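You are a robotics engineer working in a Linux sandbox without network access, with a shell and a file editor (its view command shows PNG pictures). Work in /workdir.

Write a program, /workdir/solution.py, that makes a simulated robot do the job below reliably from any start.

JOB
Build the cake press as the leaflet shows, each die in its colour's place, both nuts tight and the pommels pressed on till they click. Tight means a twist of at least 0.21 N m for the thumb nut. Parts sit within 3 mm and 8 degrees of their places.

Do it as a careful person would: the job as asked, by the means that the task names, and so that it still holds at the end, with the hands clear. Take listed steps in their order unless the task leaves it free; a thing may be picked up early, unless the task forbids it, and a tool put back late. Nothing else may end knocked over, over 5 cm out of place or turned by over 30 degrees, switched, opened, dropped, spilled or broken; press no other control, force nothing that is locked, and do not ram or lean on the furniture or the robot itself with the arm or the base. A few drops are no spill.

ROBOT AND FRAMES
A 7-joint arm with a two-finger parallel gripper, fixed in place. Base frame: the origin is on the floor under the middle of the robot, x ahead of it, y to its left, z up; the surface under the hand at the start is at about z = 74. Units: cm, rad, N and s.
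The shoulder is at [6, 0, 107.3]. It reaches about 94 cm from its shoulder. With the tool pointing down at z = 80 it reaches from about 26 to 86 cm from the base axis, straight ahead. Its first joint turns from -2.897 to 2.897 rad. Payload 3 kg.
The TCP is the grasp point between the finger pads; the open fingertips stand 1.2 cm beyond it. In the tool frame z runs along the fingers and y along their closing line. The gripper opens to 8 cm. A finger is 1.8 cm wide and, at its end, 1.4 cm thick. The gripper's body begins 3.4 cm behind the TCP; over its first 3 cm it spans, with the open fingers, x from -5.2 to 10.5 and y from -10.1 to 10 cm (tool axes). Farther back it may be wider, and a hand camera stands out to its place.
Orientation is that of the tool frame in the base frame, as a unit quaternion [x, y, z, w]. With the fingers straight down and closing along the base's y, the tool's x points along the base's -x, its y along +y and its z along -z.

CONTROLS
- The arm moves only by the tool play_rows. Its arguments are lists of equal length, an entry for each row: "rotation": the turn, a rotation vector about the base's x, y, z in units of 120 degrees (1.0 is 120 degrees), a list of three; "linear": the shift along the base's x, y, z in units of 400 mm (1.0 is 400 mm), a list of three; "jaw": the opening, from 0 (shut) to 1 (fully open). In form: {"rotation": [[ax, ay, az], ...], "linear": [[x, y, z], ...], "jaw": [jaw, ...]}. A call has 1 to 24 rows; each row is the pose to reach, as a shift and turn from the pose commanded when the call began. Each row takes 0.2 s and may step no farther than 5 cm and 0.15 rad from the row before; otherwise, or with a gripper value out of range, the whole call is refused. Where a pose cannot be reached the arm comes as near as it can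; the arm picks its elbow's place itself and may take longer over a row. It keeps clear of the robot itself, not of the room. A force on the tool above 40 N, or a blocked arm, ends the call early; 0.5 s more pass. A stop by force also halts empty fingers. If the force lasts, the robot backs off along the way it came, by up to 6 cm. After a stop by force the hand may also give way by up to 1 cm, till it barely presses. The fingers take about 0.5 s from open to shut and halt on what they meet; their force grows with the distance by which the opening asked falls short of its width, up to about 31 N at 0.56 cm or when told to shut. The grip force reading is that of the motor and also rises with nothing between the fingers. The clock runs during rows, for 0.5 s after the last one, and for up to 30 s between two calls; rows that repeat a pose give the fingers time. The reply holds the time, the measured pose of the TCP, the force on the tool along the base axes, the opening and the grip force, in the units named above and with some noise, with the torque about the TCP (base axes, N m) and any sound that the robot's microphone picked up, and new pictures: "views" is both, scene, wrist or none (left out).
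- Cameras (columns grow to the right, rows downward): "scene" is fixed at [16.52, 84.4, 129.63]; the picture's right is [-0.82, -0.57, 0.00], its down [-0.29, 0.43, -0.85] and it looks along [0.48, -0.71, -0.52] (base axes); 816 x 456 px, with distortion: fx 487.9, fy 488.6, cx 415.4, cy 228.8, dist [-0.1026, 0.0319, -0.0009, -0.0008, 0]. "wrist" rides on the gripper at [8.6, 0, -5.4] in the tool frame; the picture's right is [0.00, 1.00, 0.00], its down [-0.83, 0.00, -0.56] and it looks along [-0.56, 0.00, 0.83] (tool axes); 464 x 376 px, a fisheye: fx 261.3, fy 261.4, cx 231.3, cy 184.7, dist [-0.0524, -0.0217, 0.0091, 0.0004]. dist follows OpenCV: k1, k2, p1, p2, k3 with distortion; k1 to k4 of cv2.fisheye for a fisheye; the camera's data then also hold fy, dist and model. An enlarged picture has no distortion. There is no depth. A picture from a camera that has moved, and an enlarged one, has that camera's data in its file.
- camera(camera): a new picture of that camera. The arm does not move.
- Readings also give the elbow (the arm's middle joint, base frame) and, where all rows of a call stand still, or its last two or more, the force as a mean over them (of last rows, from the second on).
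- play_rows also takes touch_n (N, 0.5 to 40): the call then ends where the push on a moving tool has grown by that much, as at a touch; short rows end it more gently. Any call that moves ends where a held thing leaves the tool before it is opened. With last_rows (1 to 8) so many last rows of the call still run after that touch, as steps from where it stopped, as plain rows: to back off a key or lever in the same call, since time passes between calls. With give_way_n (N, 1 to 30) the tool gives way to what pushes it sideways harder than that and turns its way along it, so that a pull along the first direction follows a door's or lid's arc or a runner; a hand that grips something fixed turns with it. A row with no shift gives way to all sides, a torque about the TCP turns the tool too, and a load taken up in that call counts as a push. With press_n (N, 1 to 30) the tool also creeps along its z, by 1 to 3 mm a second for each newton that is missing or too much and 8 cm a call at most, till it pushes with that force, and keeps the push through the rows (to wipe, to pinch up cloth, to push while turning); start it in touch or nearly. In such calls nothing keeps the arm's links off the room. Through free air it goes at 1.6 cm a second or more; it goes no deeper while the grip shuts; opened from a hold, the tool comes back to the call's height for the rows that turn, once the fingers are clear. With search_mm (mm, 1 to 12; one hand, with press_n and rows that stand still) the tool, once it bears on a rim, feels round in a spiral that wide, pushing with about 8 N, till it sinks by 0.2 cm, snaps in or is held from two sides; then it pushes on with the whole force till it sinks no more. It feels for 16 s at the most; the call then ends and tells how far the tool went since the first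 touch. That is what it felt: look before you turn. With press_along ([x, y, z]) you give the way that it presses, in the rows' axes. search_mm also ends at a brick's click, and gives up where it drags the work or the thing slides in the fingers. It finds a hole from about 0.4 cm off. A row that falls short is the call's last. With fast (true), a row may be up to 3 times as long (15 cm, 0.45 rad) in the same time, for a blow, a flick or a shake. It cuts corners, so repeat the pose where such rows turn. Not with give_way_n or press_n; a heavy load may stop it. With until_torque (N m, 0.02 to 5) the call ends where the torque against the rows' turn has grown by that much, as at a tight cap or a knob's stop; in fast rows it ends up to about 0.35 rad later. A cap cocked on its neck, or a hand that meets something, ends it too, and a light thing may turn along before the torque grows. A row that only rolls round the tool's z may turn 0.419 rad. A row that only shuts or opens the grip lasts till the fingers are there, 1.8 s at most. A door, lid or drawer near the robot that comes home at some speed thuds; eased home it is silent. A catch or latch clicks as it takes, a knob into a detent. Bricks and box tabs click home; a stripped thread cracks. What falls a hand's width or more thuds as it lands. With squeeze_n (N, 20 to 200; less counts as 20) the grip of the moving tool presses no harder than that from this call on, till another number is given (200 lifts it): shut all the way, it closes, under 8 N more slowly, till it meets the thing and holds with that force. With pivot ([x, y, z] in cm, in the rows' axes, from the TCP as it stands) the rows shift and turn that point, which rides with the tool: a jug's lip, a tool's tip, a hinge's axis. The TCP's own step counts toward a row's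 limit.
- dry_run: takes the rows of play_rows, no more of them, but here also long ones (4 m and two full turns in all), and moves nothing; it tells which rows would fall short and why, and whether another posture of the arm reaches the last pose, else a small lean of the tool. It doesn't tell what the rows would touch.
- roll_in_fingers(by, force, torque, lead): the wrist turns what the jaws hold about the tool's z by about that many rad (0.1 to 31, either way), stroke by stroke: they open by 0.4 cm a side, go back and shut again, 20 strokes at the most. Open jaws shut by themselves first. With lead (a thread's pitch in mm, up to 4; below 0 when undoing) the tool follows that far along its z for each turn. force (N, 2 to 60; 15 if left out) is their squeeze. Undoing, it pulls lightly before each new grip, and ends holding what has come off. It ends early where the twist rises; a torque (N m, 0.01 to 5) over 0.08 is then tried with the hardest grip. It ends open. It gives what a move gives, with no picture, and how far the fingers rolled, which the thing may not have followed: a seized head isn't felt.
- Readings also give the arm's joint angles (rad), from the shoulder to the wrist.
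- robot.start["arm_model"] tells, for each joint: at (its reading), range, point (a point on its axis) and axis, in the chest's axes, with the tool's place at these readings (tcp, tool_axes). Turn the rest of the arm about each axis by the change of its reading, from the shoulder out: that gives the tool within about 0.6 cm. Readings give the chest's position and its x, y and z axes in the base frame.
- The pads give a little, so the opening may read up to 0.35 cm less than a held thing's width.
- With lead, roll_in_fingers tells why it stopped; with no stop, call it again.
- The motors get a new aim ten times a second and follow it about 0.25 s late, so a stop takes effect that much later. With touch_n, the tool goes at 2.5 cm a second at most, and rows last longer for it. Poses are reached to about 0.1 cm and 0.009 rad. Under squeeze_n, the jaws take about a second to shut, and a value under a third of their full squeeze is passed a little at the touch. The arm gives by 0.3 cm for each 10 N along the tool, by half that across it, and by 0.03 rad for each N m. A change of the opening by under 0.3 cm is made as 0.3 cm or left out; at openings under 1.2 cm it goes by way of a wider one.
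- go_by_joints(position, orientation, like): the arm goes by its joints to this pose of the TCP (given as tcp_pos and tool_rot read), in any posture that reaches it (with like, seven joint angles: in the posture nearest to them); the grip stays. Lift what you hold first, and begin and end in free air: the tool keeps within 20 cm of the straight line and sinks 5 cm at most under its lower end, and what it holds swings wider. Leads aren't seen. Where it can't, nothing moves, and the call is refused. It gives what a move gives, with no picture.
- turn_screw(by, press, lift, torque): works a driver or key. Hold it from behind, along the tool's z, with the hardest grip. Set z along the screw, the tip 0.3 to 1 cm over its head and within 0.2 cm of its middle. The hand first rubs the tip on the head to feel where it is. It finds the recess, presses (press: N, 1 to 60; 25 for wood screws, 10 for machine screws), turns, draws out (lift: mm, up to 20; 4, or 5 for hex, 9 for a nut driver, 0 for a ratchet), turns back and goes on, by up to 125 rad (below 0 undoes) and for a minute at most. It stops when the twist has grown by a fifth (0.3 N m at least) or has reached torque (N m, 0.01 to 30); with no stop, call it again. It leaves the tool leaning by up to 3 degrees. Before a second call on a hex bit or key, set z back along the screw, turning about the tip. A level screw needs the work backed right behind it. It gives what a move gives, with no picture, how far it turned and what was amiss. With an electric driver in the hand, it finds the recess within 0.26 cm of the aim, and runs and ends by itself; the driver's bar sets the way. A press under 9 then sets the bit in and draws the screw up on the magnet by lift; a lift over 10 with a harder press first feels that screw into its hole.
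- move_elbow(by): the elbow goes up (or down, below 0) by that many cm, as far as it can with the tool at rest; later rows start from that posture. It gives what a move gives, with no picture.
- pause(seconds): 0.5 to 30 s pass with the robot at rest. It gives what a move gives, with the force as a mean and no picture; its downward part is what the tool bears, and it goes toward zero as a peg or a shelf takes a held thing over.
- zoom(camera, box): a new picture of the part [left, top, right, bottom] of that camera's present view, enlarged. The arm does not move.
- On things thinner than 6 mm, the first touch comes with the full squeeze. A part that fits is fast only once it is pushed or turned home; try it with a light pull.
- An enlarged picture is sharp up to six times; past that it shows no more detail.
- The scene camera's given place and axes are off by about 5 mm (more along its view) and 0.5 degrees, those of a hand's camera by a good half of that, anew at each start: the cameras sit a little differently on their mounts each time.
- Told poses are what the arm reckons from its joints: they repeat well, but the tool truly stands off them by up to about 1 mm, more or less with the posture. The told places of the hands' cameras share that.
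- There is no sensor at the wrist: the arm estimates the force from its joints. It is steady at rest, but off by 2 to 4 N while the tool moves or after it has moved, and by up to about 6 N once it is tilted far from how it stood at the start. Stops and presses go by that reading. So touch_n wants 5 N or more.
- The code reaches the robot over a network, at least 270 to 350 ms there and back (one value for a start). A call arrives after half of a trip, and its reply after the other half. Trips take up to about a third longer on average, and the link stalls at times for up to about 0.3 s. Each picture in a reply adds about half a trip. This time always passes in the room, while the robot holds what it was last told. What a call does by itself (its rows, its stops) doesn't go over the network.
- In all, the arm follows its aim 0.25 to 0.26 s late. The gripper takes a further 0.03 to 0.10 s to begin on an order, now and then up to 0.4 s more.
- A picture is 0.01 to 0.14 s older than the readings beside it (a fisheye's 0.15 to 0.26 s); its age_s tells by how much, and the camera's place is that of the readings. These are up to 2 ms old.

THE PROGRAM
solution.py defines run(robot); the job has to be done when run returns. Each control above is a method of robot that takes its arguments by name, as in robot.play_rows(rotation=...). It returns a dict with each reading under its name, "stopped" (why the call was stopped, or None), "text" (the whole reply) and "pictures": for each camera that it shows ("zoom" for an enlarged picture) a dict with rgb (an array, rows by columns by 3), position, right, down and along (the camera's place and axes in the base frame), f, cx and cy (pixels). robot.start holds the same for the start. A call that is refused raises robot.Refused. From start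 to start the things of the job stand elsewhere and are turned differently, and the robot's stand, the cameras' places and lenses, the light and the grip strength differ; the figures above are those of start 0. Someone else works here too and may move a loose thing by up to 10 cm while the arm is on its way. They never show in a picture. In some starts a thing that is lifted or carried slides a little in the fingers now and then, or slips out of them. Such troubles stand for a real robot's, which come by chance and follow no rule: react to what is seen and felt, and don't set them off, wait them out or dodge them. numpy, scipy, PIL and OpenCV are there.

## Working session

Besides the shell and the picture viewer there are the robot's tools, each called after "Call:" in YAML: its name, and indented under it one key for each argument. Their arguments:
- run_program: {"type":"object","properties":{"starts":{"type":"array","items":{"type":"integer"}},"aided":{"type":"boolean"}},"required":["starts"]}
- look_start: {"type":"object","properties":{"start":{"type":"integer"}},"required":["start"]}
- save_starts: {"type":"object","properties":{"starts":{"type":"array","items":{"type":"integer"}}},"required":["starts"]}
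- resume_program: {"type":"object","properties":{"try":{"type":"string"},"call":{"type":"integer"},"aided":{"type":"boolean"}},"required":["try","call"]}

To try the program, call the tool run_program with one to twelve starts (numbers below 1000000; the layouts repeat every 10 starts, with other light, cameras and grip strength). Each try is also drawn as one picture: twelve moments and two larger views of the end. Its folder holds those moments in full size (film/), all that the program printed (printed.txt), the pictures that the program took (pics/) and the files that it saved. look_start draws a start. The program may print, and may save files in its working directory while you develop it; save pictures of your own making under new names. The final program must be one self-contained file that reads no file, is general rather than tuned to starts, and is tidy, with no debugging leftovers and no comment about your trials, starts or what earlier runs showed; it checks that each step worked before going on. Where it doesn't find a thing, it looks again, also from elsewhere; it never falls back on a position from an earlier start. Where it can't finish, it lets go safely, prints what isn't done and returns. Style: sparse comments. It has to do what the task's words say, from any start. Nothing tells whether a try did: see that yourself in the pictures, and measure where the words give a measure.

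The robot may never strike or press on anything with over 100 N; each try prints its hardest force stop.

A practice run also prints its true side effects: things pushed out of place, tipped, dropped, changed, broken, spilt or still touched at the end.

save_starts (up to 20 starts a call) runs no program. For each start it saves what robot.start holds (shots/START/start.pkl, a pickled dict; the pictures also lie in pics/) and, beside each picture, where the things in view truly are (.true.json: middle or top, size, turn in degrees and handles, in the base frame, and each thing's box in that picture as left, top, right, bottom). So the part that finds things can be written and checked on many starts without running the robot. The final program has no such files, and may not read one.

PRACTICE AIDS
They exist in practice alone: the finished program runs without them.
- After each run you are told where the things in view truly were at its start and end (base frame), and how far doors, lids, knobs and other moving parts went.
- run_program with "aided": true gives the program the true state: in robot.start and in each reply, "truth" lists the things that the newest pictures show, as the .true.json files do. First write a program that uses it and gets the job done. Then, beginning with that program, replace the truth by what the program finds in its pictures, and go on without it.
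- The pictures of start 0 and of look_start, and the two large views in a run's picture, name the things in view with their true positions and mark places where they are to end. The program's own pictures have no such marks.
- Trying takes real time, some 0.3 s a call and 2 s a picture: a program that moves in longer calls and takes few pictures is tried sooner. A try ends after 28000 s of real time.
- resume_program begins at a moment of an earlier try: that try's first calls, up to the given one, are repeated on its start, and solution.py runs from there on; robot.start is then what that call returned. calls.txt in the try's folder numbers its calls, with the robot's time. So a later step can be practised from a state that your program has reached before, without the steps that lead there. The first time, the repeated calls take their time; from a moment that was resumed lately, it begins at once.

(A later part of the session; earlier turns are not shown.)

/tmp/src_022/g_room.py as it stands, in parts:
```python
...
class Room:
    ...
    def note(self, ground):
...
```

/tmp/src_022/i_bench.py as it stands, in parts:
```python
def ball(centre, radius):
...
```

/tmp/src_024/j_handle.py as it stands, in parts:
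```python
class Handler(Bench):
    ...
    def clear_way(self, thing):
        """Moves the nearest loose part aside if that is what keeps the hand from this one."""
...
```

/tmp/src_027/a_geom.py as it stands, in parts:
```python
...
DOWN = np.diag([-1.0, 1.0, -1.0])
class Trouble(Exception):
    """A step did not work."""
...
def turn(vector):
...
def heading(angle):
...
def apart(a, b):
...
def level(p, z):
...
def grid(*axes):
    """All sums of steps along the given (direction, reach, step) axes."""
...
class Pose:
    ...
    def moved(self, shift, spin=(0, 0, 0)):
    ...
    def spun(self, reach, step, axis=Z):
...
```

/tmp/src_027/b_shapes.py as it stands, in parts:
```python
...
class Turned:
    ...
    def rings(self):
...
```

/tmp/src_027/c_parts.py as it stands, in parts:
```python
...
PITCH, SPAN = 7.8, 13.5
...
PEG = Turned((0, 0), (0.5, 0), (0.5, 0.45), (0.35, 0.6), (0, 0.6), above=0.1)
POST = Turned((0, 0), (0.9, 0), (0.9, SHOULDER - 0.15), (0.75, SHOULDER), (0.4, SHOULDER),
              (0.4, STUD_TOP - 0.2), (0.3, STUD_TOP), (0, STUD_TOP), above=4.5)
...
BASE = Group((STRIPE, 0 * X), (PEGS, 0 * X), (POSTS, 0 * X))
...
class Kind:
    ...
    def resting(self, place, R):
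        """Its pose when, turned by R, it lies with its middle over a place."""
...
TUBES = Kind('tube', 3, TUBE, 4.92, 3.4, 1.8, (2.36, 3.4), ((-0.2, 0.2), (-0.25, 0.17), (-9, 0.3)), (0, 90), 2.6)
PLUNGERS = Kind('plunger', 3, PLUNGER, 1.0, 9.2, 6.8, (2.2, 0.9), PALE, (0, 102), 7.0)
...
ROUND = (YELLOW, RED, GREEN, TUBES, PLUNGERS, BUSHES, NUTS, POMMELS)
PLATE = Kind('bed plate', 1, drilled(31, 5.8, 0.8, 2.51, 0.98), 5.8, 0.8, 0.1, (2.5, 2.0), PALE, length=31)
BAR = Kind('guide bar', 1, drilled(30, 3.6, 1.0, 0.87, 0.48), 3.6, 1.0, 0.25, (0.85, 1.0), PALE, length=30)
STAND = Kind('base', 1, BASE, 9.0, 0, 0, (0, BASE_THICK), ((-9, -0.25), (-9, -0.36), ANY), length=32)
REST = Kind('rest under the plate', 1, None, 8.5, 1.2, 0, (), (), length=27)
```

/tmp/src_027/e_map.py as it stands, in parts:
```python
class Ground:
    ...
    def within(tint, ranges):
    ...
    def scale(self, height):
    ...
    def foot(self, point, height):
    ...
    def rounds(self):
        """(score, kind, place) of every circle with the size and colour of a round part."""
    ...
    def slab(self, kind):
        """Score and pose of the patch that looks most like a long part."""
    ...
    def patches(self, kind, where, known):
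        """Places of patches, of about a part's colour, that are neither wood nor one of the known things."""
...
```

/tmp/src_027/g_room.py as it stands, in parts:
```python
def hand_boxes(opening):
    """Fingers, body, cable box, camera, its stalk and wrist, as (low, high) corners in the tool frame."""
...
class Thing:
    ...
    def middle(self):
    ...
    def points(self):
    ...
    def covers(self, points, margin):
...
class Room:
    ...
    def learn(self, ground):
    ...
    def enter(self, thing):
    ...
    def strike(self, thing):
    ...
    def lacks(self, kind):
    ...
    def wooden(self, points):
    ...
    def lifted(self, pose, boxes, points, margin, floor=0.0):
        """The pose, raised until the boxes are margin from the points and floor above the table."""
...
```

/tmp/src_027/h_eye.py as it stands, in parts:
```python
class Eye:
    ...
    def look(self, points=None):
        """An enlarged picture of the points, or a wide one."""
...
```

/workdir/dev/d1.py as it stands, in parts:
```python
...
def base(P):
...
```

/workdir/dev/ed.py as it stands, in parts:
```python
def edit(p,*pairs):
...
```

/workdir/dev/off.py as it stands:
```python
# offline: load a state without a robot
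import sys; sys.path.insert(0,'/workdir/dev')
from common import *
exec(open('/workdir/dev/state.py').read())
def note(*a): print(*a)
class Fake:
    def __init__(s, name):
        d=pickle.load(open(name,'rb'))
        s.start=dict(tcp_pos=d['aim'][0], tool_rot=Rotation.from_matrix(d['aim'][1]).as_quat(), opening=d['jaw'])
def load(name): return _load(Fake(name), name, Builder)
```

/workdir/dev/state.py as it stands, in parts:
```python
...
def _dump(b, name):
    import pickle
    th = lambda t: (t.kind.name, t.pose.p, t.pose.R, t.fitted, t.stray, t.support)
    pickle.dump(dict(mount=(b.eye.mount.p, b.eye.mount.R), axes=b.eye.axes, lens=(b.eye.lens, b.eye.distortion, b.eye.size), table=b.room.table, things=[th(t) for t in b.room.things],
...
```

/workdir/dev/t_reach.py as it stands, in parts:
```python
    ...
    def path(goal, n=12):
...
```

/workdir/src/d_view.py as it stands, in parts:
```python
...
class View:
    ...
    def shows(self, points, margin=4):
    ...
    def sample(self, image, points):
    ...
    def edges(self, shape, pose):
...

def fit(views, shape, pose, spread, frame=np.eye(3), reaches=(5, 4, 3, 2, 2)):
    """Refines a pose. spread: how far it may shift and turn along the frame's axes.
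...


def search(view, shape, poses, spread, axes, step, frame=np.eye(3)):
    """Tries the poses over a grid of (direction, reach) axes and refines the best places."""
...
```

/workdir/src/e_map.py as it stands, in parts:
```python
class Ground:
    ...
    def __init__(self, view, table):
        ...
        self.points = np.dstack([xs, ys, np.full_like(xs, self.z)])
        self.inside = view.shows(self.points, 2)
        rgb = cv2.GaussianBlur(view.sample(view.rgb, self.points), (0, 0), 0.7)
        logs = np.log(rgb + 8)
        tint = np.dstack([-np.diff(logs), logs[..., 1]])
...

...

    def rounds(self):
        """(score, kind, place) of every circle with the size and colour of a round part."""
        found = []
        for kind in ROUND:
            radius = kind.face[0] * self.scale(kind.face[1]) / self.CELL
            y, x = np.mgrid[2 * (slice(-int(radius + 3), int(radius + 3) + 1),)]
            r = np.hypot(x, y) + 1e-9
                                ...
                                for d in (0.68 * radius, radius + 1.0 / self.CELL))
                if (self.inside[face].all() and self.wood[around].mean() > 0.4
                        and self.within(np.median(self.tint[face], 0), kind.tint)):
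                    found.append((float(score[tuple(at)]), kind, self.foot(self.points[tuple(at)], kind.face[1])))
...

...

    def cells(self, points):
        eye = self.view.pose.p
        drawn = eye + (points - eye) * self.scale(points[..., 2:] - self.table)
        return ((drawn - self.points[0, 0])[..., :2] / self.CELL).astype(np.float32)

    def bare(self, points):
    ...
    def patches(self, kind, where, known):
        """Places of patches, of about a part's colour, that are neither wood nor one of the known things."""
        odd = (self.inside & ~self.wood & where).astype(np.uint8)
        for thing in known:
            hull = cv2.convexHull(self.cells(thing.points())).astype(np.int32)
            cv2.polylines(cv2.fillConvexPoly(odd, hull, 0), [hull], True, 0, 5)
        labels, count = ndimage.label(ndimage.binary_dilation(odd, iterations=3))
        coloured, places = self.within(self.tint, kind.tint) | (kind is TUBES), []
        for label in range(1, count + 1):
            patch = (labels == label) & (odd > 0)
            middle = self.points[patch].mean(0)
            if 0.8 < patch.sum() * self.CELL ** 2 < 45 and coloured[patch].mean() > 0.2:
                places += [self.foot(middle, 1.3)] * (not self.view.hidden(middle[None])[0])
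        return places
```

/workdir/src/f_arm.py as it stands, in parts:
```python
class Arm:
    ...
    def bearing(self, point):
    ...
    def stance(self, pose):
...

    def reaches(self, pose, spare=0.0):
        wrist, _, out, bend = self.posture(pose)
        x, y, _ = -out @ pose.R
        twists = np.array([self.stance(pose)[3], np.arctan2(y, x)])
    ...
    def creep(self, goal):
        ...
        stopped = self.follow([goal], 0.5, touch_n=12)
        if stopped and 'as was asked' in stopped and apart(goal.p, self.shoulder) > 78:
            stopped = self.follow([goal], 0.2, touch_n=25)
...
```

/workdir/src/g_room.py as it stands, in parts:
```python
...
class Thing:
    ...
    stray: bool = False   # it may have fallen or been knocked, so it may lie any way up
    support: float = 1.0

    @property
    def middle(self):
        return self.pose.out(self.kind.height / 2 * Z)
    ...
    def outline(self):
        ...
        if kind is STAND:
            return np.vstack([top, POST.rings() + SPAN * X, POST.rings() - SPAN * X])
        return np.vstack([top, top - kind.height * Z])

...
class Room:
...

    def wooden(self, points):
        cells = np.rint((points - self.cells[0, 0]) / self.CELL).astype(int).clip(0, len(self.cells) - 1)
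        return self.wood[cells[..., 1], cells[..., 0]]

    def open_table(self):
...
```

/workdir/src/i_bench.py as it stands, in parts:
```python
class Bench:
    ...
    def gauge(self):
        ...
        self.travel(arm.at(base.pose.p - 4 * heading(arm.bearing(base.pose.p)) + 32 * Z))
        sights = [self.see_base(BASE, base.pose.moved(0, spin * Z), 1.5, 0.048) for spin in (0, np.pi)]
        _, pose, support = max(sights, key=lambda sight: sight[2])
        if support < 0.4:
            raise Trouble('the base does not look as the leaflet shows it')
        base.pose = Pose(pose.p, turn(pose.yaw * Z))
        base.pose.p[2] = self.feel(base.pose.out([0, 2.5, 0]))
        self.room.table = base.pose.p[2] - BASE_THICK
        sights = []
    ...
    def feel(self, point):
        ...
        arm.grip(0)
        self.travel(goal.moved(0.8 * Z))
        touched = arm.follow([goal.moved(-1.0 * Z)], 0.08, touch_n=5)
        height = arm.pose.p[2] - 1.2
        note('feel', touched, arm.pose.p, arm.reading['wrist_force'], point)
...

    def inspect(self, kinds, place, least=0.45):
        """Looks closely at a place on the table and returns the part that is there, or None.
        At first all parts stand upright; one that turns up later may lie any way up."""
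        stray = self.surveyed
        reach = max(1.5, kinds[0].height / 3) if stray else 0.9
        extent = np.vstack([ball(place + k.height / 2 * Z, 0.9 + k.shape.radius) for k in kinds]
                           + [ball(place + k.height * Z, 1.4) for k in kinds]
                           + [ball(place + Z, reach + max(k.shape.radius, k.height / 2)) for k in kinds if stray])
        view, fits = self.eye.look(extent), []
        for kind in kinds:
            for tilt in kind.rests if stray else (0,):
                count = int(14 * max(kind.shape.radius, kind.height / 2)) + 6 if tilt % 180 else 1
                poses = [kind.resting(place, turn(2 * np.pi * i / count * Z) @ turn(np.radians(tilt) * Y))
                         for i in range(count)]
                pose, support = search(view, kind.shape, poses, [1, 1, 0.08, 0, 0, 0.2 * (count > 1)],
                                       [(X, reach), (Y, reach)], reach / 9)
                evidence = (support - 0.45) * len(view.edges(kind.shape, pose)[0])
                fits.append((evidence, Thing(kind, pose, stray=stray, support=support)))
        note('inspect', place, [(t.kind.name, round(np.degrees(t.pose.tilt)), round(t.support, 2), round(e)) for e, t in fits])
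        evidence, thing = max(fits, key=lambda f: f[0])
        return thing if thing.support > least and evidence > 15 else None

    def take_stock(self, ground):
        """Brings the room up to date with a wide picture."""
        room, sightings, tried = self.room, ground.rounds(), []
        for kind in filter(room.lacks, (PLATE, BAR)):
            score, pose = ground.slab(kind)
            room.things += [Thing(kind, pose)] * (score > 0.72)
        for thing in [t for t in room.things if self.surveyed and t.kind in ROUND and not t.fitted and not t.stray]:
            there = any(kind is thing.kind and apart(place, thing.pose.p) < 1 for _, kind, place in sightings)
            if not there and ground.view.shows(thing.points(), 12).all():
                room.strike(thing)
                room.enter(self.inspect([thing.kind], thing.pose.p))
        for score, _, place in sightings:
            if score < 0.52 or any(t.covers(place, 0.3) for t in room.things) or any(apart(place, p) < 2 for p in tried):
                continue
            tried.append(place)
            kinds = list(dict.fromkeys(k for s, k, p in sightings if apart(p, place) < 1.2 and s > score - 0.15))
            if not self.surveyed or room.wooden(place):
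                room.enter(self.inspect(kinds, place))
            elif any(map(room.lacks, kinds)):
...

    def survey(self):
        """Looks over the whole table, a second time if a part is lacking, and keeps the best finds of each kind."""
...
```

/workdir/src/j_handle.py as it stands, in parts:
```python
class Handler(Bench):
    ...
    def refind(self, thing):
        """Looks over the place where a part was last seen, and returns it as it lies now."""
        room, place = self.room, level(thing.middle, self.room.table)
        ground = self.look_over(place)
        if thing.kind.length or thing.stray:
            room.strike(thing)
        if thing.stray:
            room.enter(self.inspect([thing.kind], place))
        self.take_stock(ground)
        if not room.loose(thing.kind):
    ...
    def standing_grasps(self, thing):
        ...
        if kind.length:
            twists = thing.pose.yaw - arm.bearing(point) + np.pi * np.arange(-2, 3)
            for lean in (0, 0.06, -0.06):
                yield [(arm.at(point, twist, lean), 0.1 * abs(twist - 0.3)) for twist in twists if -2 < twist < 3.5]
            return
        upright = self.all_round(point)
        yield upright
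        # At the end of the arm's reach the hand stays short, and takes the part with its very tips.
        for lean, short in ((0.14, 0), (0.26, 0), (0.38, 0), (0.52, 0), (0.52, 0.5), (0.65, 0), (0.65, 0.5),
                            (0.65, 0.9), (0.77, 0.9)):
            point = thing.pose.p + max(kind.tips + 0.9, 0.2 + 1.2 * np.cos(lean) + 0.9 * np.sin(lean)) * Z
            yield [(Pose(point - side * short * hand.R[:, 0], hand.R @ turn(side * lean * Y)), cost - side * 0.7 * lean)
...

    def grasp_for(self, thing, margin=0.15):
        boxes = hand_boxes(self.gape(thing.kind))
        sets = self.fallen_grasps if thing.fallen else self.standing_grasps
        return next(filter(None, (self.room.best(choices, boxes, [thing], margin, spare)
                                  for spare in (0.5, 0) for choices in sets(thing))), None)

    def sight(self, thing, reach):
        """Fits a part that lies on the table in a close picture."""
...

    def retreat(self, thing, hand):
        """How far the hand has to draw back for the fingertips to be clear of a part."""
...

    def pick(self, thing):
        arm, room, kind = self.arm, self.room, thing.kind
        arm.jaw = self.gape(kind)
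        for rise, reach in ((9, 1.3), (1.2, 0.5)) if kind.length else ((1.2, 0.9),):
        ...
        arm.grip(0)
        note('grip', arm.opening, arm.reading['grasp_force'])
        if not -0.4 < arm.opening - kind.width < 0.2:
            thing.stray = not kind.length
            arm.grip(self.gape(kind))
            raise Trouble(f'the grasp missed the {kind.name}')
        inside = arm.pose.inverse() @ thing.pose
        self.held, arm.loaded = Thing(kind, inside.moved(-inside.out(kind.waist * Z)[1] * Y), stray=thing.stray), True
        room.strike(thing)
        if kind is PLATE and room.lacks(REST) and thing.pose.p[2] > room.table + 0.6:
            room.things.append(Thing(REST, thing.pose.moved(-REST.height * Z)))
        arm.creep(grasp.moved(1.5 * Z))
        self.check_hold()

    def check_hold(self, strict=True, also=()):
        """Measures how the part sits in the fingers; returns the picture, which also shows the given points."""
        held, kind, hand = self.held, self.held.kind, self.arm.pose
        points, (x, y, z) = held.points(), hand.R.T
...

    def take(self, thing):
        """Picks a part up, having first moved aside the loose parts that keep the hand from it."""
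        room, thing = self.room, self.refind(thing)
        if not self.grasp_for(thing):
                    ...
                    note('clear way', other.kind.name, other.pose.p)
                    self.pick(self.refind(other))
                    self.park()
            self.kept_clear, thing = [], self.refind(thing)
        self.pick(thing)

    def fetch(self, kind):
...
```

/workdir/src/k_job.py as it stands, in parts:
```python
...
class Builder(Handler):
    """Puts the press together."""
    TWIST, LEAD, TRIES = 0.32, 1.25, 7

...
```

```bash
cd /workdir; python - <<'E'
import sys; sys.path.insert(0,'dev')
from ed import edit
edit('src/f_arm.py',
("apart(goal.p, self.shoulder) > 78:","self.span(goal) > 68:"),
('''    def reaches(self, pose, spare=0.0):
        wrist, _, out, bend = self.posture(pose)
''','''    def span(self, pose):
        return np.linalg.norm(self.posture(pose)[0] - self.shoulder)

    def reaches(self, pose, spare=0.0):
        wrist, _, out, bend = self.posture(pose)
'''))

edit('src/e_map.py',
('''    def rounds(self):
        """(score, kind, place) of every circle with the size and colour of a round part."""
        found = []
        for kind in ROUND:
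            radius = kind.face[0] * self.scale(kind.face[1]) / self.CELL
''','''    def rounds(self, kinds=ROUND, rise=0.0):
        """(score, kind, place) of every circle with the size and colour of a part on the wood, or this much higher."""
        found = []
        for kind in kinds:
            radius = kind.face[0] * self.scale(kind.face[1] + rise) / self.CELL
'''),
('''                if (self.inside[face].all() and self.wood[around].mean() > 0.4
''','''                if (self.inside[face].all() and (rise or self.wood[around].mean() > 0.4)
'''),
('''        """Places of patches, of about a part's colour, that are neither wood nor one of the known things."""
        odd = (self.inside & ~self.wood & where).astype(np.uint8)
        for thing in known:
            hull = cv2.convexHull(self.cells(thing.points())).astype(np.int32)
            cv2.polylines(cv2.fillConvexPoly(odd, hull, 0), [hull], True, 0, 5)
        labels, count = ndimage.label(ndimage.binary_dilation(odd, iterations=3))
        coloured, places = self.within(self.tint, kind.tint) | (kind is TUBES), []
        for label in range(1, count + 1):
            patch = (labels == label) & (odd > 0)
''','''        """Places of patches, of about a part's colour, that are neither wood nor one of the known things."""
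        odd, coloured = self.inside & ~self.wood & where, self.within(self.tint, kind.tint)
        stark = ndimage.binary_opening(coloured & ~self.wood, iterations=2)
        for thing in known:
            hull = cv2.convexHull(self.cells(thing.points())).astype(np.int32)
            behind = cv2.polylines(cv2.fillConvexPoly(np.zeros(odd.shape, np.uint8), hull, 1), [hull], True, 1, 5)
            odd &= (behind == 0) | (stark & ~self.within(self.tint, thing.kind.tint))
        labels, count = ndimage.label(ndimage.binary_dilation(odd, iterations=3))
        coloured, places = coloured | (kind is TUBES), []
        for label in range(1, count + 1):
            patch = (labels == label) & odd
'''))
edit('src/c_parts.py',("None, 8.5, 1.2, 0, (), (), length=27)","None, 8.5, 1.2, 0, (), TUBES.tint, length=27)"))

edit('src/g_room.py',
('''    support: float = 1.0

''','''    support: float = 1.0
    perched: bool = False  # it lies on other things

'''),
('''            return np.vstack([top, POST.rings() + SPAN * X, POST.rings() - SPAN * X])
''','''            pegs = grid((X, PITCH, PITCH)) + PEG.height * Z
            return np.vstack([top, pegs, POST.rings() + SPAN * X, POST.rings() - SPAN * X])
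'''),
('''    def wooden(self, points):
        cells = np.rint((points - self.cells[0, 0]) / self.CELL).astype(int).clip(0, len(self.cells) - 1)
        return self.wood[cells[..., 1], cells[..., 0]]
''','''    def wooden(self, points, mask=None):
        cells = np.rint((points - self.cells[0, 0]) / self.CELL).astype(int).clip(0, len(self.cells) - 1)
        return (self.wood if mask is None else mask)[cells[..., 1], cells[..., 0]]

    def familiar(self, points):
        """Whether points lie within reach, and on a wide stretch of wood or on a known thing."""
        mask = ndimage.binary_opening(np.any([self.wood, *map(self.under, self.things)], 0), iterations=2)
        return self.wooden(points, mask) & (np.linalg.norm((points - self.arm.shoulder)[..., :2], axis=-1) < 95)

    def perches(self, eye, place):
        """Where the line of sight to a place passes over the tops of things."""
        spots = {}
        for thing in self.things:
            top = thing.pose.p[2] + thing.kind.height
            spot = level(place + (eye - place) * (top - self.table) / (eye[2] - self.table - 1.3), top)
            if thing.kind is not PLUNGERS and thing.covers(spot, 2):
                spots[round((top - self.table) / 1.5)] = spot
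        return list(spots.values())
'''))

s=open('src/i_bench.py').read()
a=s.index('    def inspect('); b=s.index('    def survey(')
s=s[:a]+'''    def inspect(self, kinds, place, least=0.45):
        """Looks closely at a place on the table and returns the part that is there, or None.
        At first all parts stand upright; one that turns up later may lie any way up, and on other things."""
        stray = self.surveyed
        reach = max(1.5, kinds[0].height / 3) if stray else 0.9
        extent = np.vstack([ball(place + k.height / 2 * Z, 0.9 + k.shape.radius) for k in kinds]
                           + [ball(place + k.height * Z, 1.4) for k in kinds]
                           + [ball(place + Z, reach + max(k.shape.radius, k.height / 2)) for k in kinds if stray])
        view, fits = self.eye.look(extent), []
        for spot in [place, *self.room.perches(view.pose.p, place)] if stray else [place]:
            perched = spot is not place
            if perched and max(thing.support for _, thing in fits) > 0.8:
                break
            for kind in kinds:
                for tilt in (*kind.rests, *(20, 160) * perched) if stray else (0,):
                    count = int(14 * max(kind.shape.radius, kind.height / 2)) + 6 if tilt % 180 else 1
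                    poses = [kind.resting(spot, turn(2 * np.pi * i / count * Z) @ turn(np.radians(tilt) * Y))
                             for i in range(count)]
                    spread = LOOSE if perched else [1, 1, 0.08, 0, 0, 0.2 * (count > 1)]
                    pose, support = search(view, kind.shape, poses, spread, [(X, reach), (Y, reach)], reach / 9)
                    evidence = (support - 0.45 - 0.08 * perched) * len(view.edges(kind.shape, pose)[0])
                    fits.append((evidence, Thing(kind, pose, stray=stray, support=support, perched=perched)))
        note('inspect', place, [(t.kind.name, round(np.degrees(t.pose.tilt)), round(t.support, 2), round(e), *['^', t.pose.p] * t.perched) for e, t in sorted(fits, key=lambda f: -f[0])[:3]])
        evidence, thing = max(fits, key=lambda f: f[0])
        return thing if thing.support > least and evidence > 15 else None

    def sight(self, thing, reach):
        """Fits a loose part anew in a close picture."""
        kind, pose, axes = thing.kind, thing.pose, [(X, reach), (Y, reach)]
        view = self.eye.look(np.vstack([thing.points() + shift for shift in ball(0 * Z, reach + 0.3)]))
        if not kind.length:
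            lying = 0.3 < pose.tilt < 2.9
            spread = LOOSE if thing.perched else [1, 1, 0.02 if thing.fallen else 0.1, 0, 0, 0.2 * lying]
            return search(view, kind.shape, pose.spun(0.3 * lying, 0.1), spread, axes, 0.07)
        spread = [1, 1, 0.3, 0.1 * thing.perched, 0.05 * thing.perched, 0.04]
        found = search(view, kind.shape, pose.spun(0.048, 0.012), spread, axes, 0.12, pose.R)
        if found[1] < 0.8:
            # After a fall it may lie higher or lower, with an end or a side on something.
            ray = (view.pose.p - pose.p) / (view.pose.p - pose.p)[2]
            poses = [pose.moved(rise * ray, spin) for rise in (-1.2, -0.6, 0, 0.7, 1.5, 2.5, 3.5, 5, 6.5)
                     for spin in grid((pose.R[:, 0], 0.25, 0.25), (pose.R[:, 1], 0.06 + max(rise, 0) / 20, 0.06),
                                      (Z, 0.06, 0.03))]
            other = search(view, kind.shape, poses, LOOSE, axes, 0.26, pose.R)
            if other[1] > found[1] + 0.03:
                found, thing.perched = other, True
        return found

    def take_stock(self, ground):
        """Brings the room up to date with a wide picture."""
        room, sightings, tried = self.room, ground.rounds(), []
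        for kind in filter(room.lacks, (PLATE, BAR)):
            score, pose = ground.slab(kind)
            thing = Thing(kind, pose, support=float(score > 0.72))
            if self.surveyed and score > 0.4:
                thing.pose, thing.support = self.sight(thing, 1.3)
                note('slab', kind.name, score, thing.support, thing.pose, thing.perched)
            room.things += [thing] * (thing.support > 0.6)
        for thing in [t for t in room.things if self.surveyed and t.kind in ROUND and not t.fitted and not t.stray]:
            there = any(kind is thing.kind and apart(place, thing.pose.p) < 1 for _, kind, place in sightings)
            if not there and ground.view.shows(thing.points(), 12).all():
                room.strike(thing)
                room.enter(self.inspect([thing.kind], thing.pose.p))
        for score, _, place in sightings:
            if score < 0.52 or any(t.covers(place, 0.3) for t in room.things) or any(apart(place, p) < 2 for p in tried):
                continue
            tried.append(place)
            kinds = list(dict.fromkeys(k for s, k, p in sightings if apart(p, place) < 1.2 and s > score - 0.15))
            if not self.surveyed or room.wooden(place):
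                room.enter(self.inspect(kinds, place))
            elif any(map(room.lacks, kinds)):
                room.enter(self.inspect(kinds, place, 0.7))
        for kind in filter(room.lacks, ROUND if self.surveyed else ()):
            for place in self.suspects(ground, kind):
                if room.lacks(kind):
                    room.enter(self.inspect([kind], place, 0.5))
        room.learn(ground)

    def suspects(self, ground, kind):
        """Places in a wide picture where a missing part may lie, the ones nearest to its middle first."""
        room, eye, places = self.room, ground.view.pose.p, []
        circles = [place for rise in (1.2, 2.4) for score, _, place in ground.rounds([kind], rise)
                   if score > 0.5 and room.familiar(place) and room.perches(eye, place)]
        known = [ground.foot(ground.drawn(t.pose.out(kind.face[1] * Z)), kind.face[1]) for t in room.things if t.kind is kind]
        for place in ground.patches(kind, room.familiar(ground.points), room.things) + circles:
            places += [place] * all(apart(place, other) > 1.2 for other in places + known)
        return sorted(places, key=lambda place: apart(place, ground.middle))[:8]

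'''+s[b:]
open('src/i_bench.py','w').write(s)
edit('src/e_map.py',
('''    def cells(self, points):
        eye = self.view.pose.p
        drawn = eye + (points - eye) * self.scale(points[..., 2:] - self.table)
        return ((drawn - self.points[0, 0])[..., :2] / self.CELL).astype(np.float32)
''','''    def drawn(self, points):
        eye = self.view.pose.p
        return eye + (points - eye) * self.scale(points[..., 2:] - self.table)

    def cells(self, points):
        return ((self.drawn(points) - self.points[0, 0])[..., :2] / self.CELL).astype(np.float32)
'''),
('''        self.inside = view.shows(self.points, 2)
''','''        self.inside = view.shows(self.points, 2)
        self.middle = np.median(self.points[self.inside], 0)
'''))
edit('src/d_view.py',('''def fit(views,''','''LOOSE = (1, 1, 1, 0.15, 0.15, 0.2)


def fit(views,'''))
edit('src/i_bench.py',
('''        sights = [self.see_base(BASE, base.pose.moved(0, spin * Z), 1.5, 0.048) for spin in (0, np.pi)]
        _, pose, support = max(sights, key=lambda sight: sight[2])
        if support < 0.4:
            raise Trouble('the base does not look as the leaflet shows it')
        base.pose = Pose(pose.p, turn(pose.yaw * Z))
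''','''        sights = [self.see_base(BASE, base.pose.moved(0, spin * Z), 1.5, 0.048) for spin in (0, np.pi)]
        view, pose, support = max(sights, key=lambda sight: sight[2])
        if support < 0.4:
            raise Trouble('the base does not look as the leaflet shows it')
        margins = view.sample(view.rgb, pose.out([grid((X, 3, 1)) + y * Y for y in (-3.8, 3.8)]))
        base.pose = Pose(pose.p, turn((pose.yaw + np.pi * np.argmax(margins.mean(1) @ [1, 0, -1])) * Z))
'''),
('''        self.travel(goal.moved(0.8 * Z))
        touched = arm.follow([goal.moved(-1.0 * Z)], 0.08, touch_n=5)
''','''        self.travel(goal.moved(1.4 * Z))
        touched = arm.follow([goal.moved(-2.3 * Z)], 0.08, touch_n=5)
'''))

s=open('src/j_handle.py').read()
a=s.index('    def sight('); b=s.index('    def retreat(')
s=s[:a]+s[b:]
open('src/j_handle.py','w').write(s)
edit('src/j_handle.py',
('''        room, place = self.room, level(thing.middle, self.room.table)
        ground = self.look_over(place)
        if thing.kind.length or thing.stray:
            room.strike(thing)
        if thing.stray:
            room.enter(self.inspect([thing.kind], place))
''','''        room, place = self.room, level(thing.middle, self.room.table)
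        ground = self.look_over(place)
        if thing.kind.length or thing.stray:
            room.strike(thing)
        if thing.stray:
            room.enter(self.inspect([thing.kind], ground.foot(ground.drawn(thing.middle), 1.3)))
'''),
('''            twists = thing.pose.yaw - arm.bearing(point) + np.pi * np.arange(-2, 3)
            for lean in (0, 0.06, -0.06):
                yield [(arm.at(point, twist, lean), 0.1 * abs(twist - 0.3)) for twist in twists if -2 < twist < 3.5]
            return
''','''            outward = heading(arm.bearing(point) - np.pi / 2)
            for rise, along, lean in itertools.product((0, 0.3), (0, 3.9, -3.9), (0, 0.06, -0.06)):
                hands = [(thing.pose @ Pose(along * X + (kind.tips + 1.2 + rise) * Z, turn(spin * Z) @ DOWN))
                         .moved(0, lean * outward) for spin in (0, np.pi)]
                yield [(hand, 0.1 * abs(arm.stance(hand)[3] - 0.3)) for hand in hands]
            return
'''),
('''        # At the end of the arm's reach the hand stays short, and takes the part with its very tips.
        for lean, short in ((0.14, 0), (0.26, 0), (0.38, 0), (0.52, 0), (0.52, 0.5), (0.65, 0), (0.65, 0.5),
                            (0.65, 0.9), (0.77, 0.9)):
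''','''        for lean, short in ((0.14, 0), (0.26, 0), (0.38, 0), (0.52, 0), (0.52, 0.5), (0.65, 0), (0.65, 0.5)):
'''),
('''    def grasp_for(self, thing, margin=0.15):
        boxes = hand_boxes(self.gape(thing.kind))
        sets = self.fallen_grasps if thing.fallen else self.standing_grasps
''','''    def remote(self, thing):
        """Whether a part stands too far out to be lifted."""
        return (not thing.fallen and not thing.kind.length and apart(thing.pose.p, self.arm.shoulder) > 80
                and not any(self.arm.reaches(hand, 0.4) for hands in self.standing_grasps(thing) for hand, _ in hands))

    def pinches(self, thing):
        """Choices that catch a remote part with the far corners of the pads, shorter and shorter of its middle."""
        kind, outward = thing.kind, heading(self.arm.bearing(thing.pose.p))
        height = max((kind.height if kind is PLUNGERS else kind.face[1]) - 0.3, 1.4)
        for short in np.arange(-1.2, 0.25 * kind.width, 0.1):
            corner = thing.pose.p + height * Z - short * outward
            yield [(self.arm.at(corner, np.pi, 0.77) @ Pose(-0.9 * X - 1.2 * Z), 0)]

    def grasp_for(self, thing, margin=0.15):
        boxes, remote = hand_boxes(self.gape(thing.kind)), self.remote(thing)
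        sets = self.pinches if remote else self.fallen_grasps if thing.fallen else self.standing_grasps
'''),
("for spare in (0.5, 0) for choices","for spare in (0 if remote else 0.4, 0) for choices"),
('''    def pick(self, thing):
        arm, room, kind = self.arm, self.room, thing.kind
        arm.jaw''','''    def grasp(self, thing):
        """Shuts the fingers on a part; returns the hand's pose."""
        arm, kind = self.arm, thing.kind
        arm.jaw'''),
('''        note('grip', arm.opening, arm.reading['grasp_force'])
        if not -0.4''','''        note('grip', arm.opening, arm.reading['grasp_force'])
        return grasp

    def draw_near(self, thing):
        """Slides a remote part toward the robot."""
        arm, grasp = self.arm, self.grasp(thing)
        shift, thing.stray = -3.5 * heading(arm.bearing(grasp.p)), True
        arm.go(grasp.moved(shift + 0.2 * Z), step=0.3)
        note('drawn', arm.opening, arm.pose.p)
        thing.pose = thing.pose.moved(shift * (arm.opening > 0.4))
        arm.grip(self.gape(thing.kind))
        arm.creep(arm.aim @ Pose(-3.5 * Z))

    def pick(self, thing):
        arm, room, kind, grasp = self.arm, self.room, thing.kind, self.grasp(thing)
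        if not -0.4'''),
('''        if kind is PLATE and room.lacks(REST) and thing.pose.p[2] > room.table + 0.6:
''','''        if kind is PLATE and room.lacks(REST) and abs(thing.pose.p[2] - room.table - REST.height) < 0.3:
'''),
('''    def take(self, thing):
        """Picks a part up, having first moved aside the loose parts that keep the hand from it."""
''','''    def clear_way(self, thing):
        """Moves aside the loose parts that keep the hand from a part, and returns that as it lies now."""
'''),
('''                    self.pick(self.refind(other))
                    self.park()
            self.kept_clear, thing = [], self.refind(thing)
        self.pick(thing)
''','''                    self.take(other)
                    self.park()
            self.kept_clear, thing = [], self.refind(thing)
        return thing

    def take(self, thing):
        thing = self.clear_way(thing)
        if self.remote(thing):
            self.draw_near(thing)
            thing = self.clear_way(thing)
        self.pick(thing)
'''))
edit('src/k_job.py',("0.32, 1.25, 7","0.32, 1.25, 9"))
edit('dev/state.py',("t.fitted, t.stray, t.support)","t.fitted, t.stray, t.support, t.perched)"))
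E
python /tmp/far.py; grep -n "def take" -A8 src/j_handle.py | head -5
```

```text
red die ['84.0:22/140/0.75', '85.5:22/175/0.64'] ['87.0:30/175/0.47', '87.5:30/175/0.47', '88.0:37/165/0.32']
tube ['84.0:15/10/0.81', '85.5:22/165/0.67', '87.0:30/165/0.50', '88.5:37/170/0.32', '90.0:44/180/0.22'] ['91.0:44/180/0.22', '91.5:44/180/0.22', '92.0:44/180/0.22']
plunger ['84.0:15/150/0.90', '85.5:22/150/0.77', '87.0:30/150/0.62', '88.5:30/165/0.57', '90.0:44/180/0.20'] ['91.5:44/180/0.30', '92.0:44/180/0.30', '92.5:44/180/0.30']
bush ['84.0:22/140/0.75', '85.5:22/170/0.65', '87.0:30/170/0.48', '88.5:37/175/0.31'] ['89.5:44/180/0.19', '90.0:44/180/0.19', '90.5:44/180/0.19']
thumb nut ['84.0:22/140/0.75', '85.5:22/180/0.64'] ['87.0:30/175/0.47', '87.5:30/180/0.46', '88.0:37/165/0.32']
pommel ['84.0:22/140/0.75', '85.5:22/170/0.65', '87.0:30/175/0.47', '88.5:37/175/0.31'] ['90.0:44/180/0.19', '90.5:44/180/0.19', '91.0:44/180/0.19']
259:    def take(self, thing):
260-        thing = self.clear_way(thing)
261-        if self.remote(thing):
262-            self.draw_near(thing)
263-            thing = self.clear_way(thing)
```

```bash
cd /workdir && ls && wc -l src/*.py && cat dev/build.sh && cat /tmp/far.py
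```

```text
dev
pics
runs
shots
solution.py
src
start0
  112 src/a_geom.py
   87 src/b_shapes.py
   79 src/c_parts.py
  132 src/d_view.py
  107 src/e_map.py
  149 src/f_arm.py
  169 src/g_room.py
   69 src/h_eye.py
  234 src/i_bench.py
  276 src/j_handle.py
  294 src/k_job.py
 1708 total
#!/bin/bash
# build.sh [extra file]: development build
cd /workdir && cat src/[a-y]_*.py dev/state.py $1 dev/harness.py > solution.py && python -c "import ast;ast.parse(open('/workdir/solution.py').read())"
exec(open('/workdir/dev/off.py').read())
b=load('/workdir/runs/027_start19/state13.pkl'); room=b.room; room.things=[b.base]; room.clutter=room.clutter[:0]
for kind in (RED,TUBES,PLUNGERS,BUSHES,NUTS,POMMELS):
    out=[]
    for r in np.arange(84,93,.5):
        t=Thing(kind,Pose(level(b.arm.shoulder+r*heading(1.2),room.table))); g=b.grasp_for(t)
        if not g: break
        st=b.arm.stance(g); out.append(f'{r}:{np.degrees(np.linalg.norm(st[4:])):.0f}/{np.degrees(st[3]):.0f}/{b.arm.posture(g)[3]:.2f}')
    print(kind.name,out[::3][:-1],out[-3:])
```

```bash
cd /workdir && cat src/a_geom.py src/b_shapes.py src/c_parts.py
```

```text
"""Builds the three-cake press with one arm and its wrist camera. Units: cm, rad, N."""
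import itertools
from contextlib import contextmanager, suppress
from dataclasses import dataclass, field

import cv2
import numpy as np
from scipy import ndimage
from scipy.optimize import least_squares
from scipy.spatial import cKDTree
from scipy.spatial.transform import Rotation

X, Y, Z = np.eye(3)
DOWN = np.diag([-1.0, 1.0, -1.0])


class Trouble(Exception):
    """A step did not work."""


class Stopped(Trouble):
    """The arm did not get where it was sent."""


def turn(vector):
    return Rotation.from_rotvec(vector).as_matrix()


def turn_of(matrix):
    return Rotation.from_matrix(matrix).as_rotvec()


def unit(v):
    return v / np.maximum(np.linalg.norm(v, axis=-1, keepdims=True), 1e-9)


def heading(angle):
    return np.stack([np.cos(angle), np.sin(angle), np.zeros_like(angle)], -1)


def wrap(angle, span=2 * np.pi):
    return (angle + span / 2) % span - span / 2


def apart(a, b):
    return float(np.hypot(a[0] - b[0], a[1] - b[1]))


def level(p, z):
    return np.array([p[0], p[1], z], float)


def swing(a, b):
    """The shortest turn that takes direction a to direction b."""
    axis = np.cross(a, b)
    return unit(axis) * np.arctan2(np.linalg.norm(axis), a @ b)


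def ball(centre, radius):
    return centre + radius * np.vstack([np.eye(3), -np.eye(3)])


def corners(boxes):
    return np.array([corner for box in boxes for corner in itertools.product(*np.transpose(box))])


def grid(*axes):
    """All sums of steps along the given (direction, reach, step) axes."""
    lines = [np.outer(np.arange(-round(reach / step), round(reach / step) + 1) * step, way)
             for way, reach, step in axes]
    points = np.zeros((1, 3))
    for line in lines:
        points = (points[:, None] + line).reshape(-1, 3)
    return points


@dataclass
class Pose:
    p: np.ndarray
    R: np.ndarray = field(default_factory=lambda: np.eye(3))

    def __matmul__(self, other):
        return Pose(self.p + self.R @ other.p, self.R @ other.R)

    def inverse(self):
        return Pose(-self.R.T @ self.p, self.R.T)

    def out(self, points):
        return np.asarray(points, float) @ self.R.T + self.p

    def into(self, points):
        return (np.asarray(points, float) - self.p) @ self.R

    def moved(self, shift, spin=(0, 0, 0)):
        return Pose(self.p + shift, turn(spin) @ self.R)

    def spun(self, reach, step, axis=Z):
        return [self.moved(0, spin) for spin in grid((axis, reach, step))]

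    def gap(self, other):
        return float(np.linalg.norm(other.p - self.p)), float(np.linalg.norm(turn_of(other.R @ self.R.T)))

    def toward(self, other, share):
        return self.moved(share * (other.p - self.p), share * turn_of(other.R @ self.R.T))

    @property
    def tilt(self):
        return float(np.arccos(np.clip(self.R[2, 2], -1, 1)))

    @property
    def yaw(self):
        return float(np.arctan2(self.R[1, 0], self.R[0, 0]))


# Shapes. edges(eye) gives the edge points seen from there, each with the direction across its edge.

def across(points, tangents, eye):
    return unit(np.cross(tangents, points - eye))


def circle(radius, centre, count):
    angles = (np.arange(count) + 0.5) * 2 * np.pi / count
    return radius * heading(angles) + centre, heading(angles + np.pi / 2)


class Turned:
    """A solid of revolution, given by its half section as (radius, height) corners.
    From over it, only what lies above the given height shows; rough is how far the real thing is from round."""
    CELL = 0.01

    def __init__(self, *section, above=-1.0, rough=0.0):
        self.section = np.array(section, float)
        self.radius, self.height = self.section.max(0)
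        self.above, self.rough = above, rough
        solid = np.zeros((int(self.height / self.CELL) + 9, int(self.radius / self.CELL) + 9), np.uint8)
        cv2.fillPoly(solid, [np.round(self.section / self.CELL).astype(np.int32) + [0, 4]], 1)
        self.solid = cv2.erode(solid, np.ones((3, 3), np.uint8)) > 0

    def rings(self):
        corners = self.section[np.linalg.norm(self.section - np.roll(self.section, 1, 0), axis=1) > 0.3]
        middles = (self.section + np.roll(self.section, 1, 0))[np.abs(np.diff(self.section[:, 1], prepend=0)) > 3] / 2
        return np.vstack([circle(r, h * Z, int(1 + 7 * r))[0] for r, h in (*corners, *middles)])

    def edges(self, eye):
        points, normals = [], []
        sides = np.roll(self.section, -1, 0) - self.section
        ways = unit(sides)
        distance, bearing = np.hypot(eye[0], eye[1]) + 1e-6, np.arctan2(eye[1], eye[0])
        for i, (r, h) in enumerate(self.section):
            if r > 0 and ways[i] @ ways[i - 1] < 0.93:
                p, t = circle(r, h * Z, int(30 + 25 * r))
                points.append(p)
                normals.append(across(p, t, eye))
            nr, nz = ways[i, 1], -ways[i, 0]
            length = np.linalg.norm(sides[i])
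            if nr > 0.05 and length > 0.2:
                count = int(3 + 4 * length)
                rs, hs = (self.section[i] + np.outer((np.arange(count) + 0.5) / count, sides[i])).T
                cosine = (rs * nr + (hs - eye[2]) * nz) / (distance * nr)
                ok = np.abs(cosine) < 1
                for sign in (1, -1):
                    out = heading(bearing + sign * np.arccos(cosine[ok]))
                    points.append(out * rs[ok, None] + np.outer(hs[ok], Z))
                    normals.append(out * nr + nz * Z)
        points, normals = np.vstack(points), np.vstack(normals)
        rays = points[:, None] + unit(eye - points)[:, None] * np.geomspace(0.03, 11, 90)[:, None]
        rows = np.clip(rays[..., 2] / self.CELL + 4.5, 0, self.solid.shape[0] - 1).astype(int)
        cols = np.clip(np.hypot(rays[..., 0], rays[..., 1]) / self.CELL + 0.5, 0, self.solid.shape[1] - 1)
        seen = ~self.solid[rows, cols.astype(int)].any(1) & ((points[:, 2] > self.above) | (eye[2] < 0))
        return points[seen], normals[seen]


class Drawn:
    """Level rectangles (x, y, z, length, width) and circles (x, y, z, radius)."""
    rough = 0.0

    def __init__(self, rectangles=(), circles=()):
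        parts = [circle(r, np.array([x, y, z]), int(24 + 18 * r)) for x, y, z, r in circles]
        for x, y, z, length, width in rectangles:
            for sign in (1, -1):
                for along, other, a, b in ((X, Y, length, width), (Y, X, width, length)):
                    steps = np.linspace(-1, 1, int(8 + 1.5 * a)) * max(a / 2 - 0.8, 0.3 * a)
                    parts.append((np.outer(steps, along) + sign * b / 2 * other + [x, y, z],
                                  np.tile(along, (len(steps), 1))))
        self.points, self.tangents = (np.vstack(p) for p in zip(*parts))

    def edges(self, eye):
        return self.points, across(self.points, self.tangents, eye)


class Group:
    rough = 0.0

    def __init__(self, *members):
        self.members = [(shape, np.array(at, float)) for shape, at in members]

    def edges(self, eye):
        found = [(shape.edges(eye - at), at) for shape, at in self.members]
        return np.vstack([e[0] + at for e, at in found]), np.vstack([e[1] for e, _ in found])


# The press. Heights count from each part's underside; the base's frame lies in the middle of its top,
# with x along it and the yellow stripe toward -y.

PITCH, SPAN = 7.8, 13.5
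BASE_THICK, SHOULDER, STUD_TOP = 1.6, 6.2, 8.6

PEG = Turned((0, 0), (0.5, 0), (0.5, 0.45), (0.35, 0.6), (0, 0.6), above=0.1)
POST = Turned((0, 0), (0.9, 0), (0.9, SHOULDER - 0.15), (0.75, SHOULDER), (0.4, SHOULDER),
              (0.4, STUD_TOP - 0.2), (0.3, STUD_TOP), (0, STUD_TOP), above=4.5)
STRIPE = Drawn([(0, -3.8, 0, 8, 1)])
PEGS = Group(*((PEG, k * PITCH * X) for k in (-1, 0, 1)))
POSTS = Group((POST, -SPAN * X), (POST, SPAN * X))
BASE = Group((STRIPE, 0 * X), (PEGS, 0 * X), (POSTS, 0 * X))
BASE_RIM = Group((STRIPE, 0 * X), (Drawn([(0, 0, 0, 32, 9)]), 0 * X))


def drilled(length, width, thick, big, small):
    holes = [(k * PITCH, 0, thick, big) for k in (-1, 0, 1)] + [(k * SPAN, 0, thick, small) for k in (-1, 1)]
    return Drawn([(0, 0, thick, length - 0.06, width - 0.06)], holes)


DIE = Turned((0, 0.7), (0.55, 0.7), (0.55, 0), (2.13, 0), (2.2, 0.07), (2.2, 1.5), (2.1, 1.6), (0, 1.6), above=0.02)
TUBE = Turned((2.26, 0.05), (2.46, 0.05), (2.46, 3.38), (2.26, 3.38))
PLUNGER = Turned((0, 0), (2.05, 0), (2.2, 0.15), (2.2, 0.91), (0.5, 0.91), (0.5, 9.05), (0.35, 9.2), (0, 9.2))
BUSH = Turned((0.55, 0), (0.7, 0), (0.795, 0.1), (0.795, 1.04), (1.3, 1.04), (1.3, 1.86), (1.26, 1.9),
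              (0.61, 1.9), (0.55, 1.84))
NUT = Turned((0.45, 0), (0.9, 0), (0.9, 0.6), (1.615, 0.6), (1.615, 1.66), (0.45, 1.66), above=0.3, rough=0.03)
POMMEL = Turned((0, 1.2), (0.55, 1.2), (0.55, 0), (0.98, 0), (0.98, 1.24), (1.5, 1.59), (1.5, 2.39), (1.15, 2.68),
                (0.6, 2.9), (0, 2.97))

# What shows of a seat from above.
DIE_TOP, TUBE_TOP = Turned(*DIE.section, above=1.0), Turned(*TUBE.section, above=3.0)
STEM_TOP, STUD = Turned(*PLUNGER.section, above=8.0), Turned(*POST.section, above=7.4)
FLANGE = Turned(*BUSH.section, above=1.1)


@dataclass(eq=False)
class Kind:
    name: str
    count: int
    shape: object
    width: float
    height: float
    tips: float           # height of the fingertips in the grasp
    face: tuple           # radius and height of the circle that shows best from above
    tint: tuple           # ranges of log red/green, green/blue and brightness against the wood
    rests: tuple = (0,)   # the tilts, in degrees, at which it can lie on the table
    waist: float = 0.0    # where along its axis it is taken when it has fallen over
    length: float = 0.0

    def resting(self, place, R):
        """Its pose when, turned by R, it lies with its middle over a place."""
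        section = np.array([(self.length / 2, 0)]) if self.length else self.shape.section
        lift = (section @ [np.hypot(*R[:2, 2]), -R[2, 2]]).max()
        return Pose(level(place - self.height / 2 * R[:, 2], place[2] + lift), R)


def die(colour, tint):
    return Kind(f'{colour} die', 1, DIE, 4.4, 1.6, 0.88, (2.2, 1.55), tint, (0, 90, 180), 1.6)


ANY = (-9, 9)
PALE = ((-0.38, -0.05), (-0.48, -0.1), (-0.25, 9))
YELLOW = die('yellow', ((-0.3, 0.2), (0.17, 9), ANY))
RED = die('red', ((0.2, 9), (-9, 0.1), ANY))
GREEN = die('green', ((-9, -0.38), (-0.2, 9), ANY))
TUBES = Kind('tube', 3, TUBE, 4.92, 3.4, 1.8, (2.36, 3.4), ((-0.2, 0.2), (-0.25, 0.17), (-9, 0.3)), (0, 90), 2.6)
PLUNGERS = Kind('plunger', 3, PLUNGER, 1.0, 9.2, 6.8, (2.2, 0.9), PALE, (0, 102), 7.0)
BUSHES = Kind('bush', 3, BUSH, 2.6, 1.9, 1.15, (1.3, 1.9), ((-0.25, 0.45), (-0.25, 9), ANY), (0, 63, 90, 180), 1.75)
NUTS = Kind('thumb nut', 2, NUT, 3.2, 1.66, 0.35, (1.6, 1.66), ((0.1, 9), (-0.25, 9), ANY), (0, 40, 90, 180), 1.65)
POMMELS = Kind('pommel', 3, POMMEL, 3.0, 2.9, 1.1, (1.5, 2.3), ((-0.4, 0.02), (-0.55, -0.05), (-9, -0.1)),
               (0, 72, 90, 135, 180), 2.0)
ROUND = (YELLOW, RED, GREEN, TUBES, PLUNGERS, BUSHES, NUTS, POMMELS)
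PLATE = Kind('bed plate', 1, drilled(31, 5.8, 0.8, 2.51, 0.98), 5.8, 0.8, 0.1, (2.5, 2.0), PALE, length=31)
BAR = Kind('guide bar', 1, drilled(30, 3.6, 1.0, 0.87, 0.48), 3.6, 1.0, 0.25, (0.85, 1.0), PALE, length=30)
STAND = Kind('base', 1, BASE, 9.0, 0, 0, (0, BASE_THICK), ((-9, -0.25), (-9, -0.36), ANY), length=32)
REST = Kind('rest under the plate', 1, None, 8.5, 1.2, 0, (), TUBES.tint, length=27)
```

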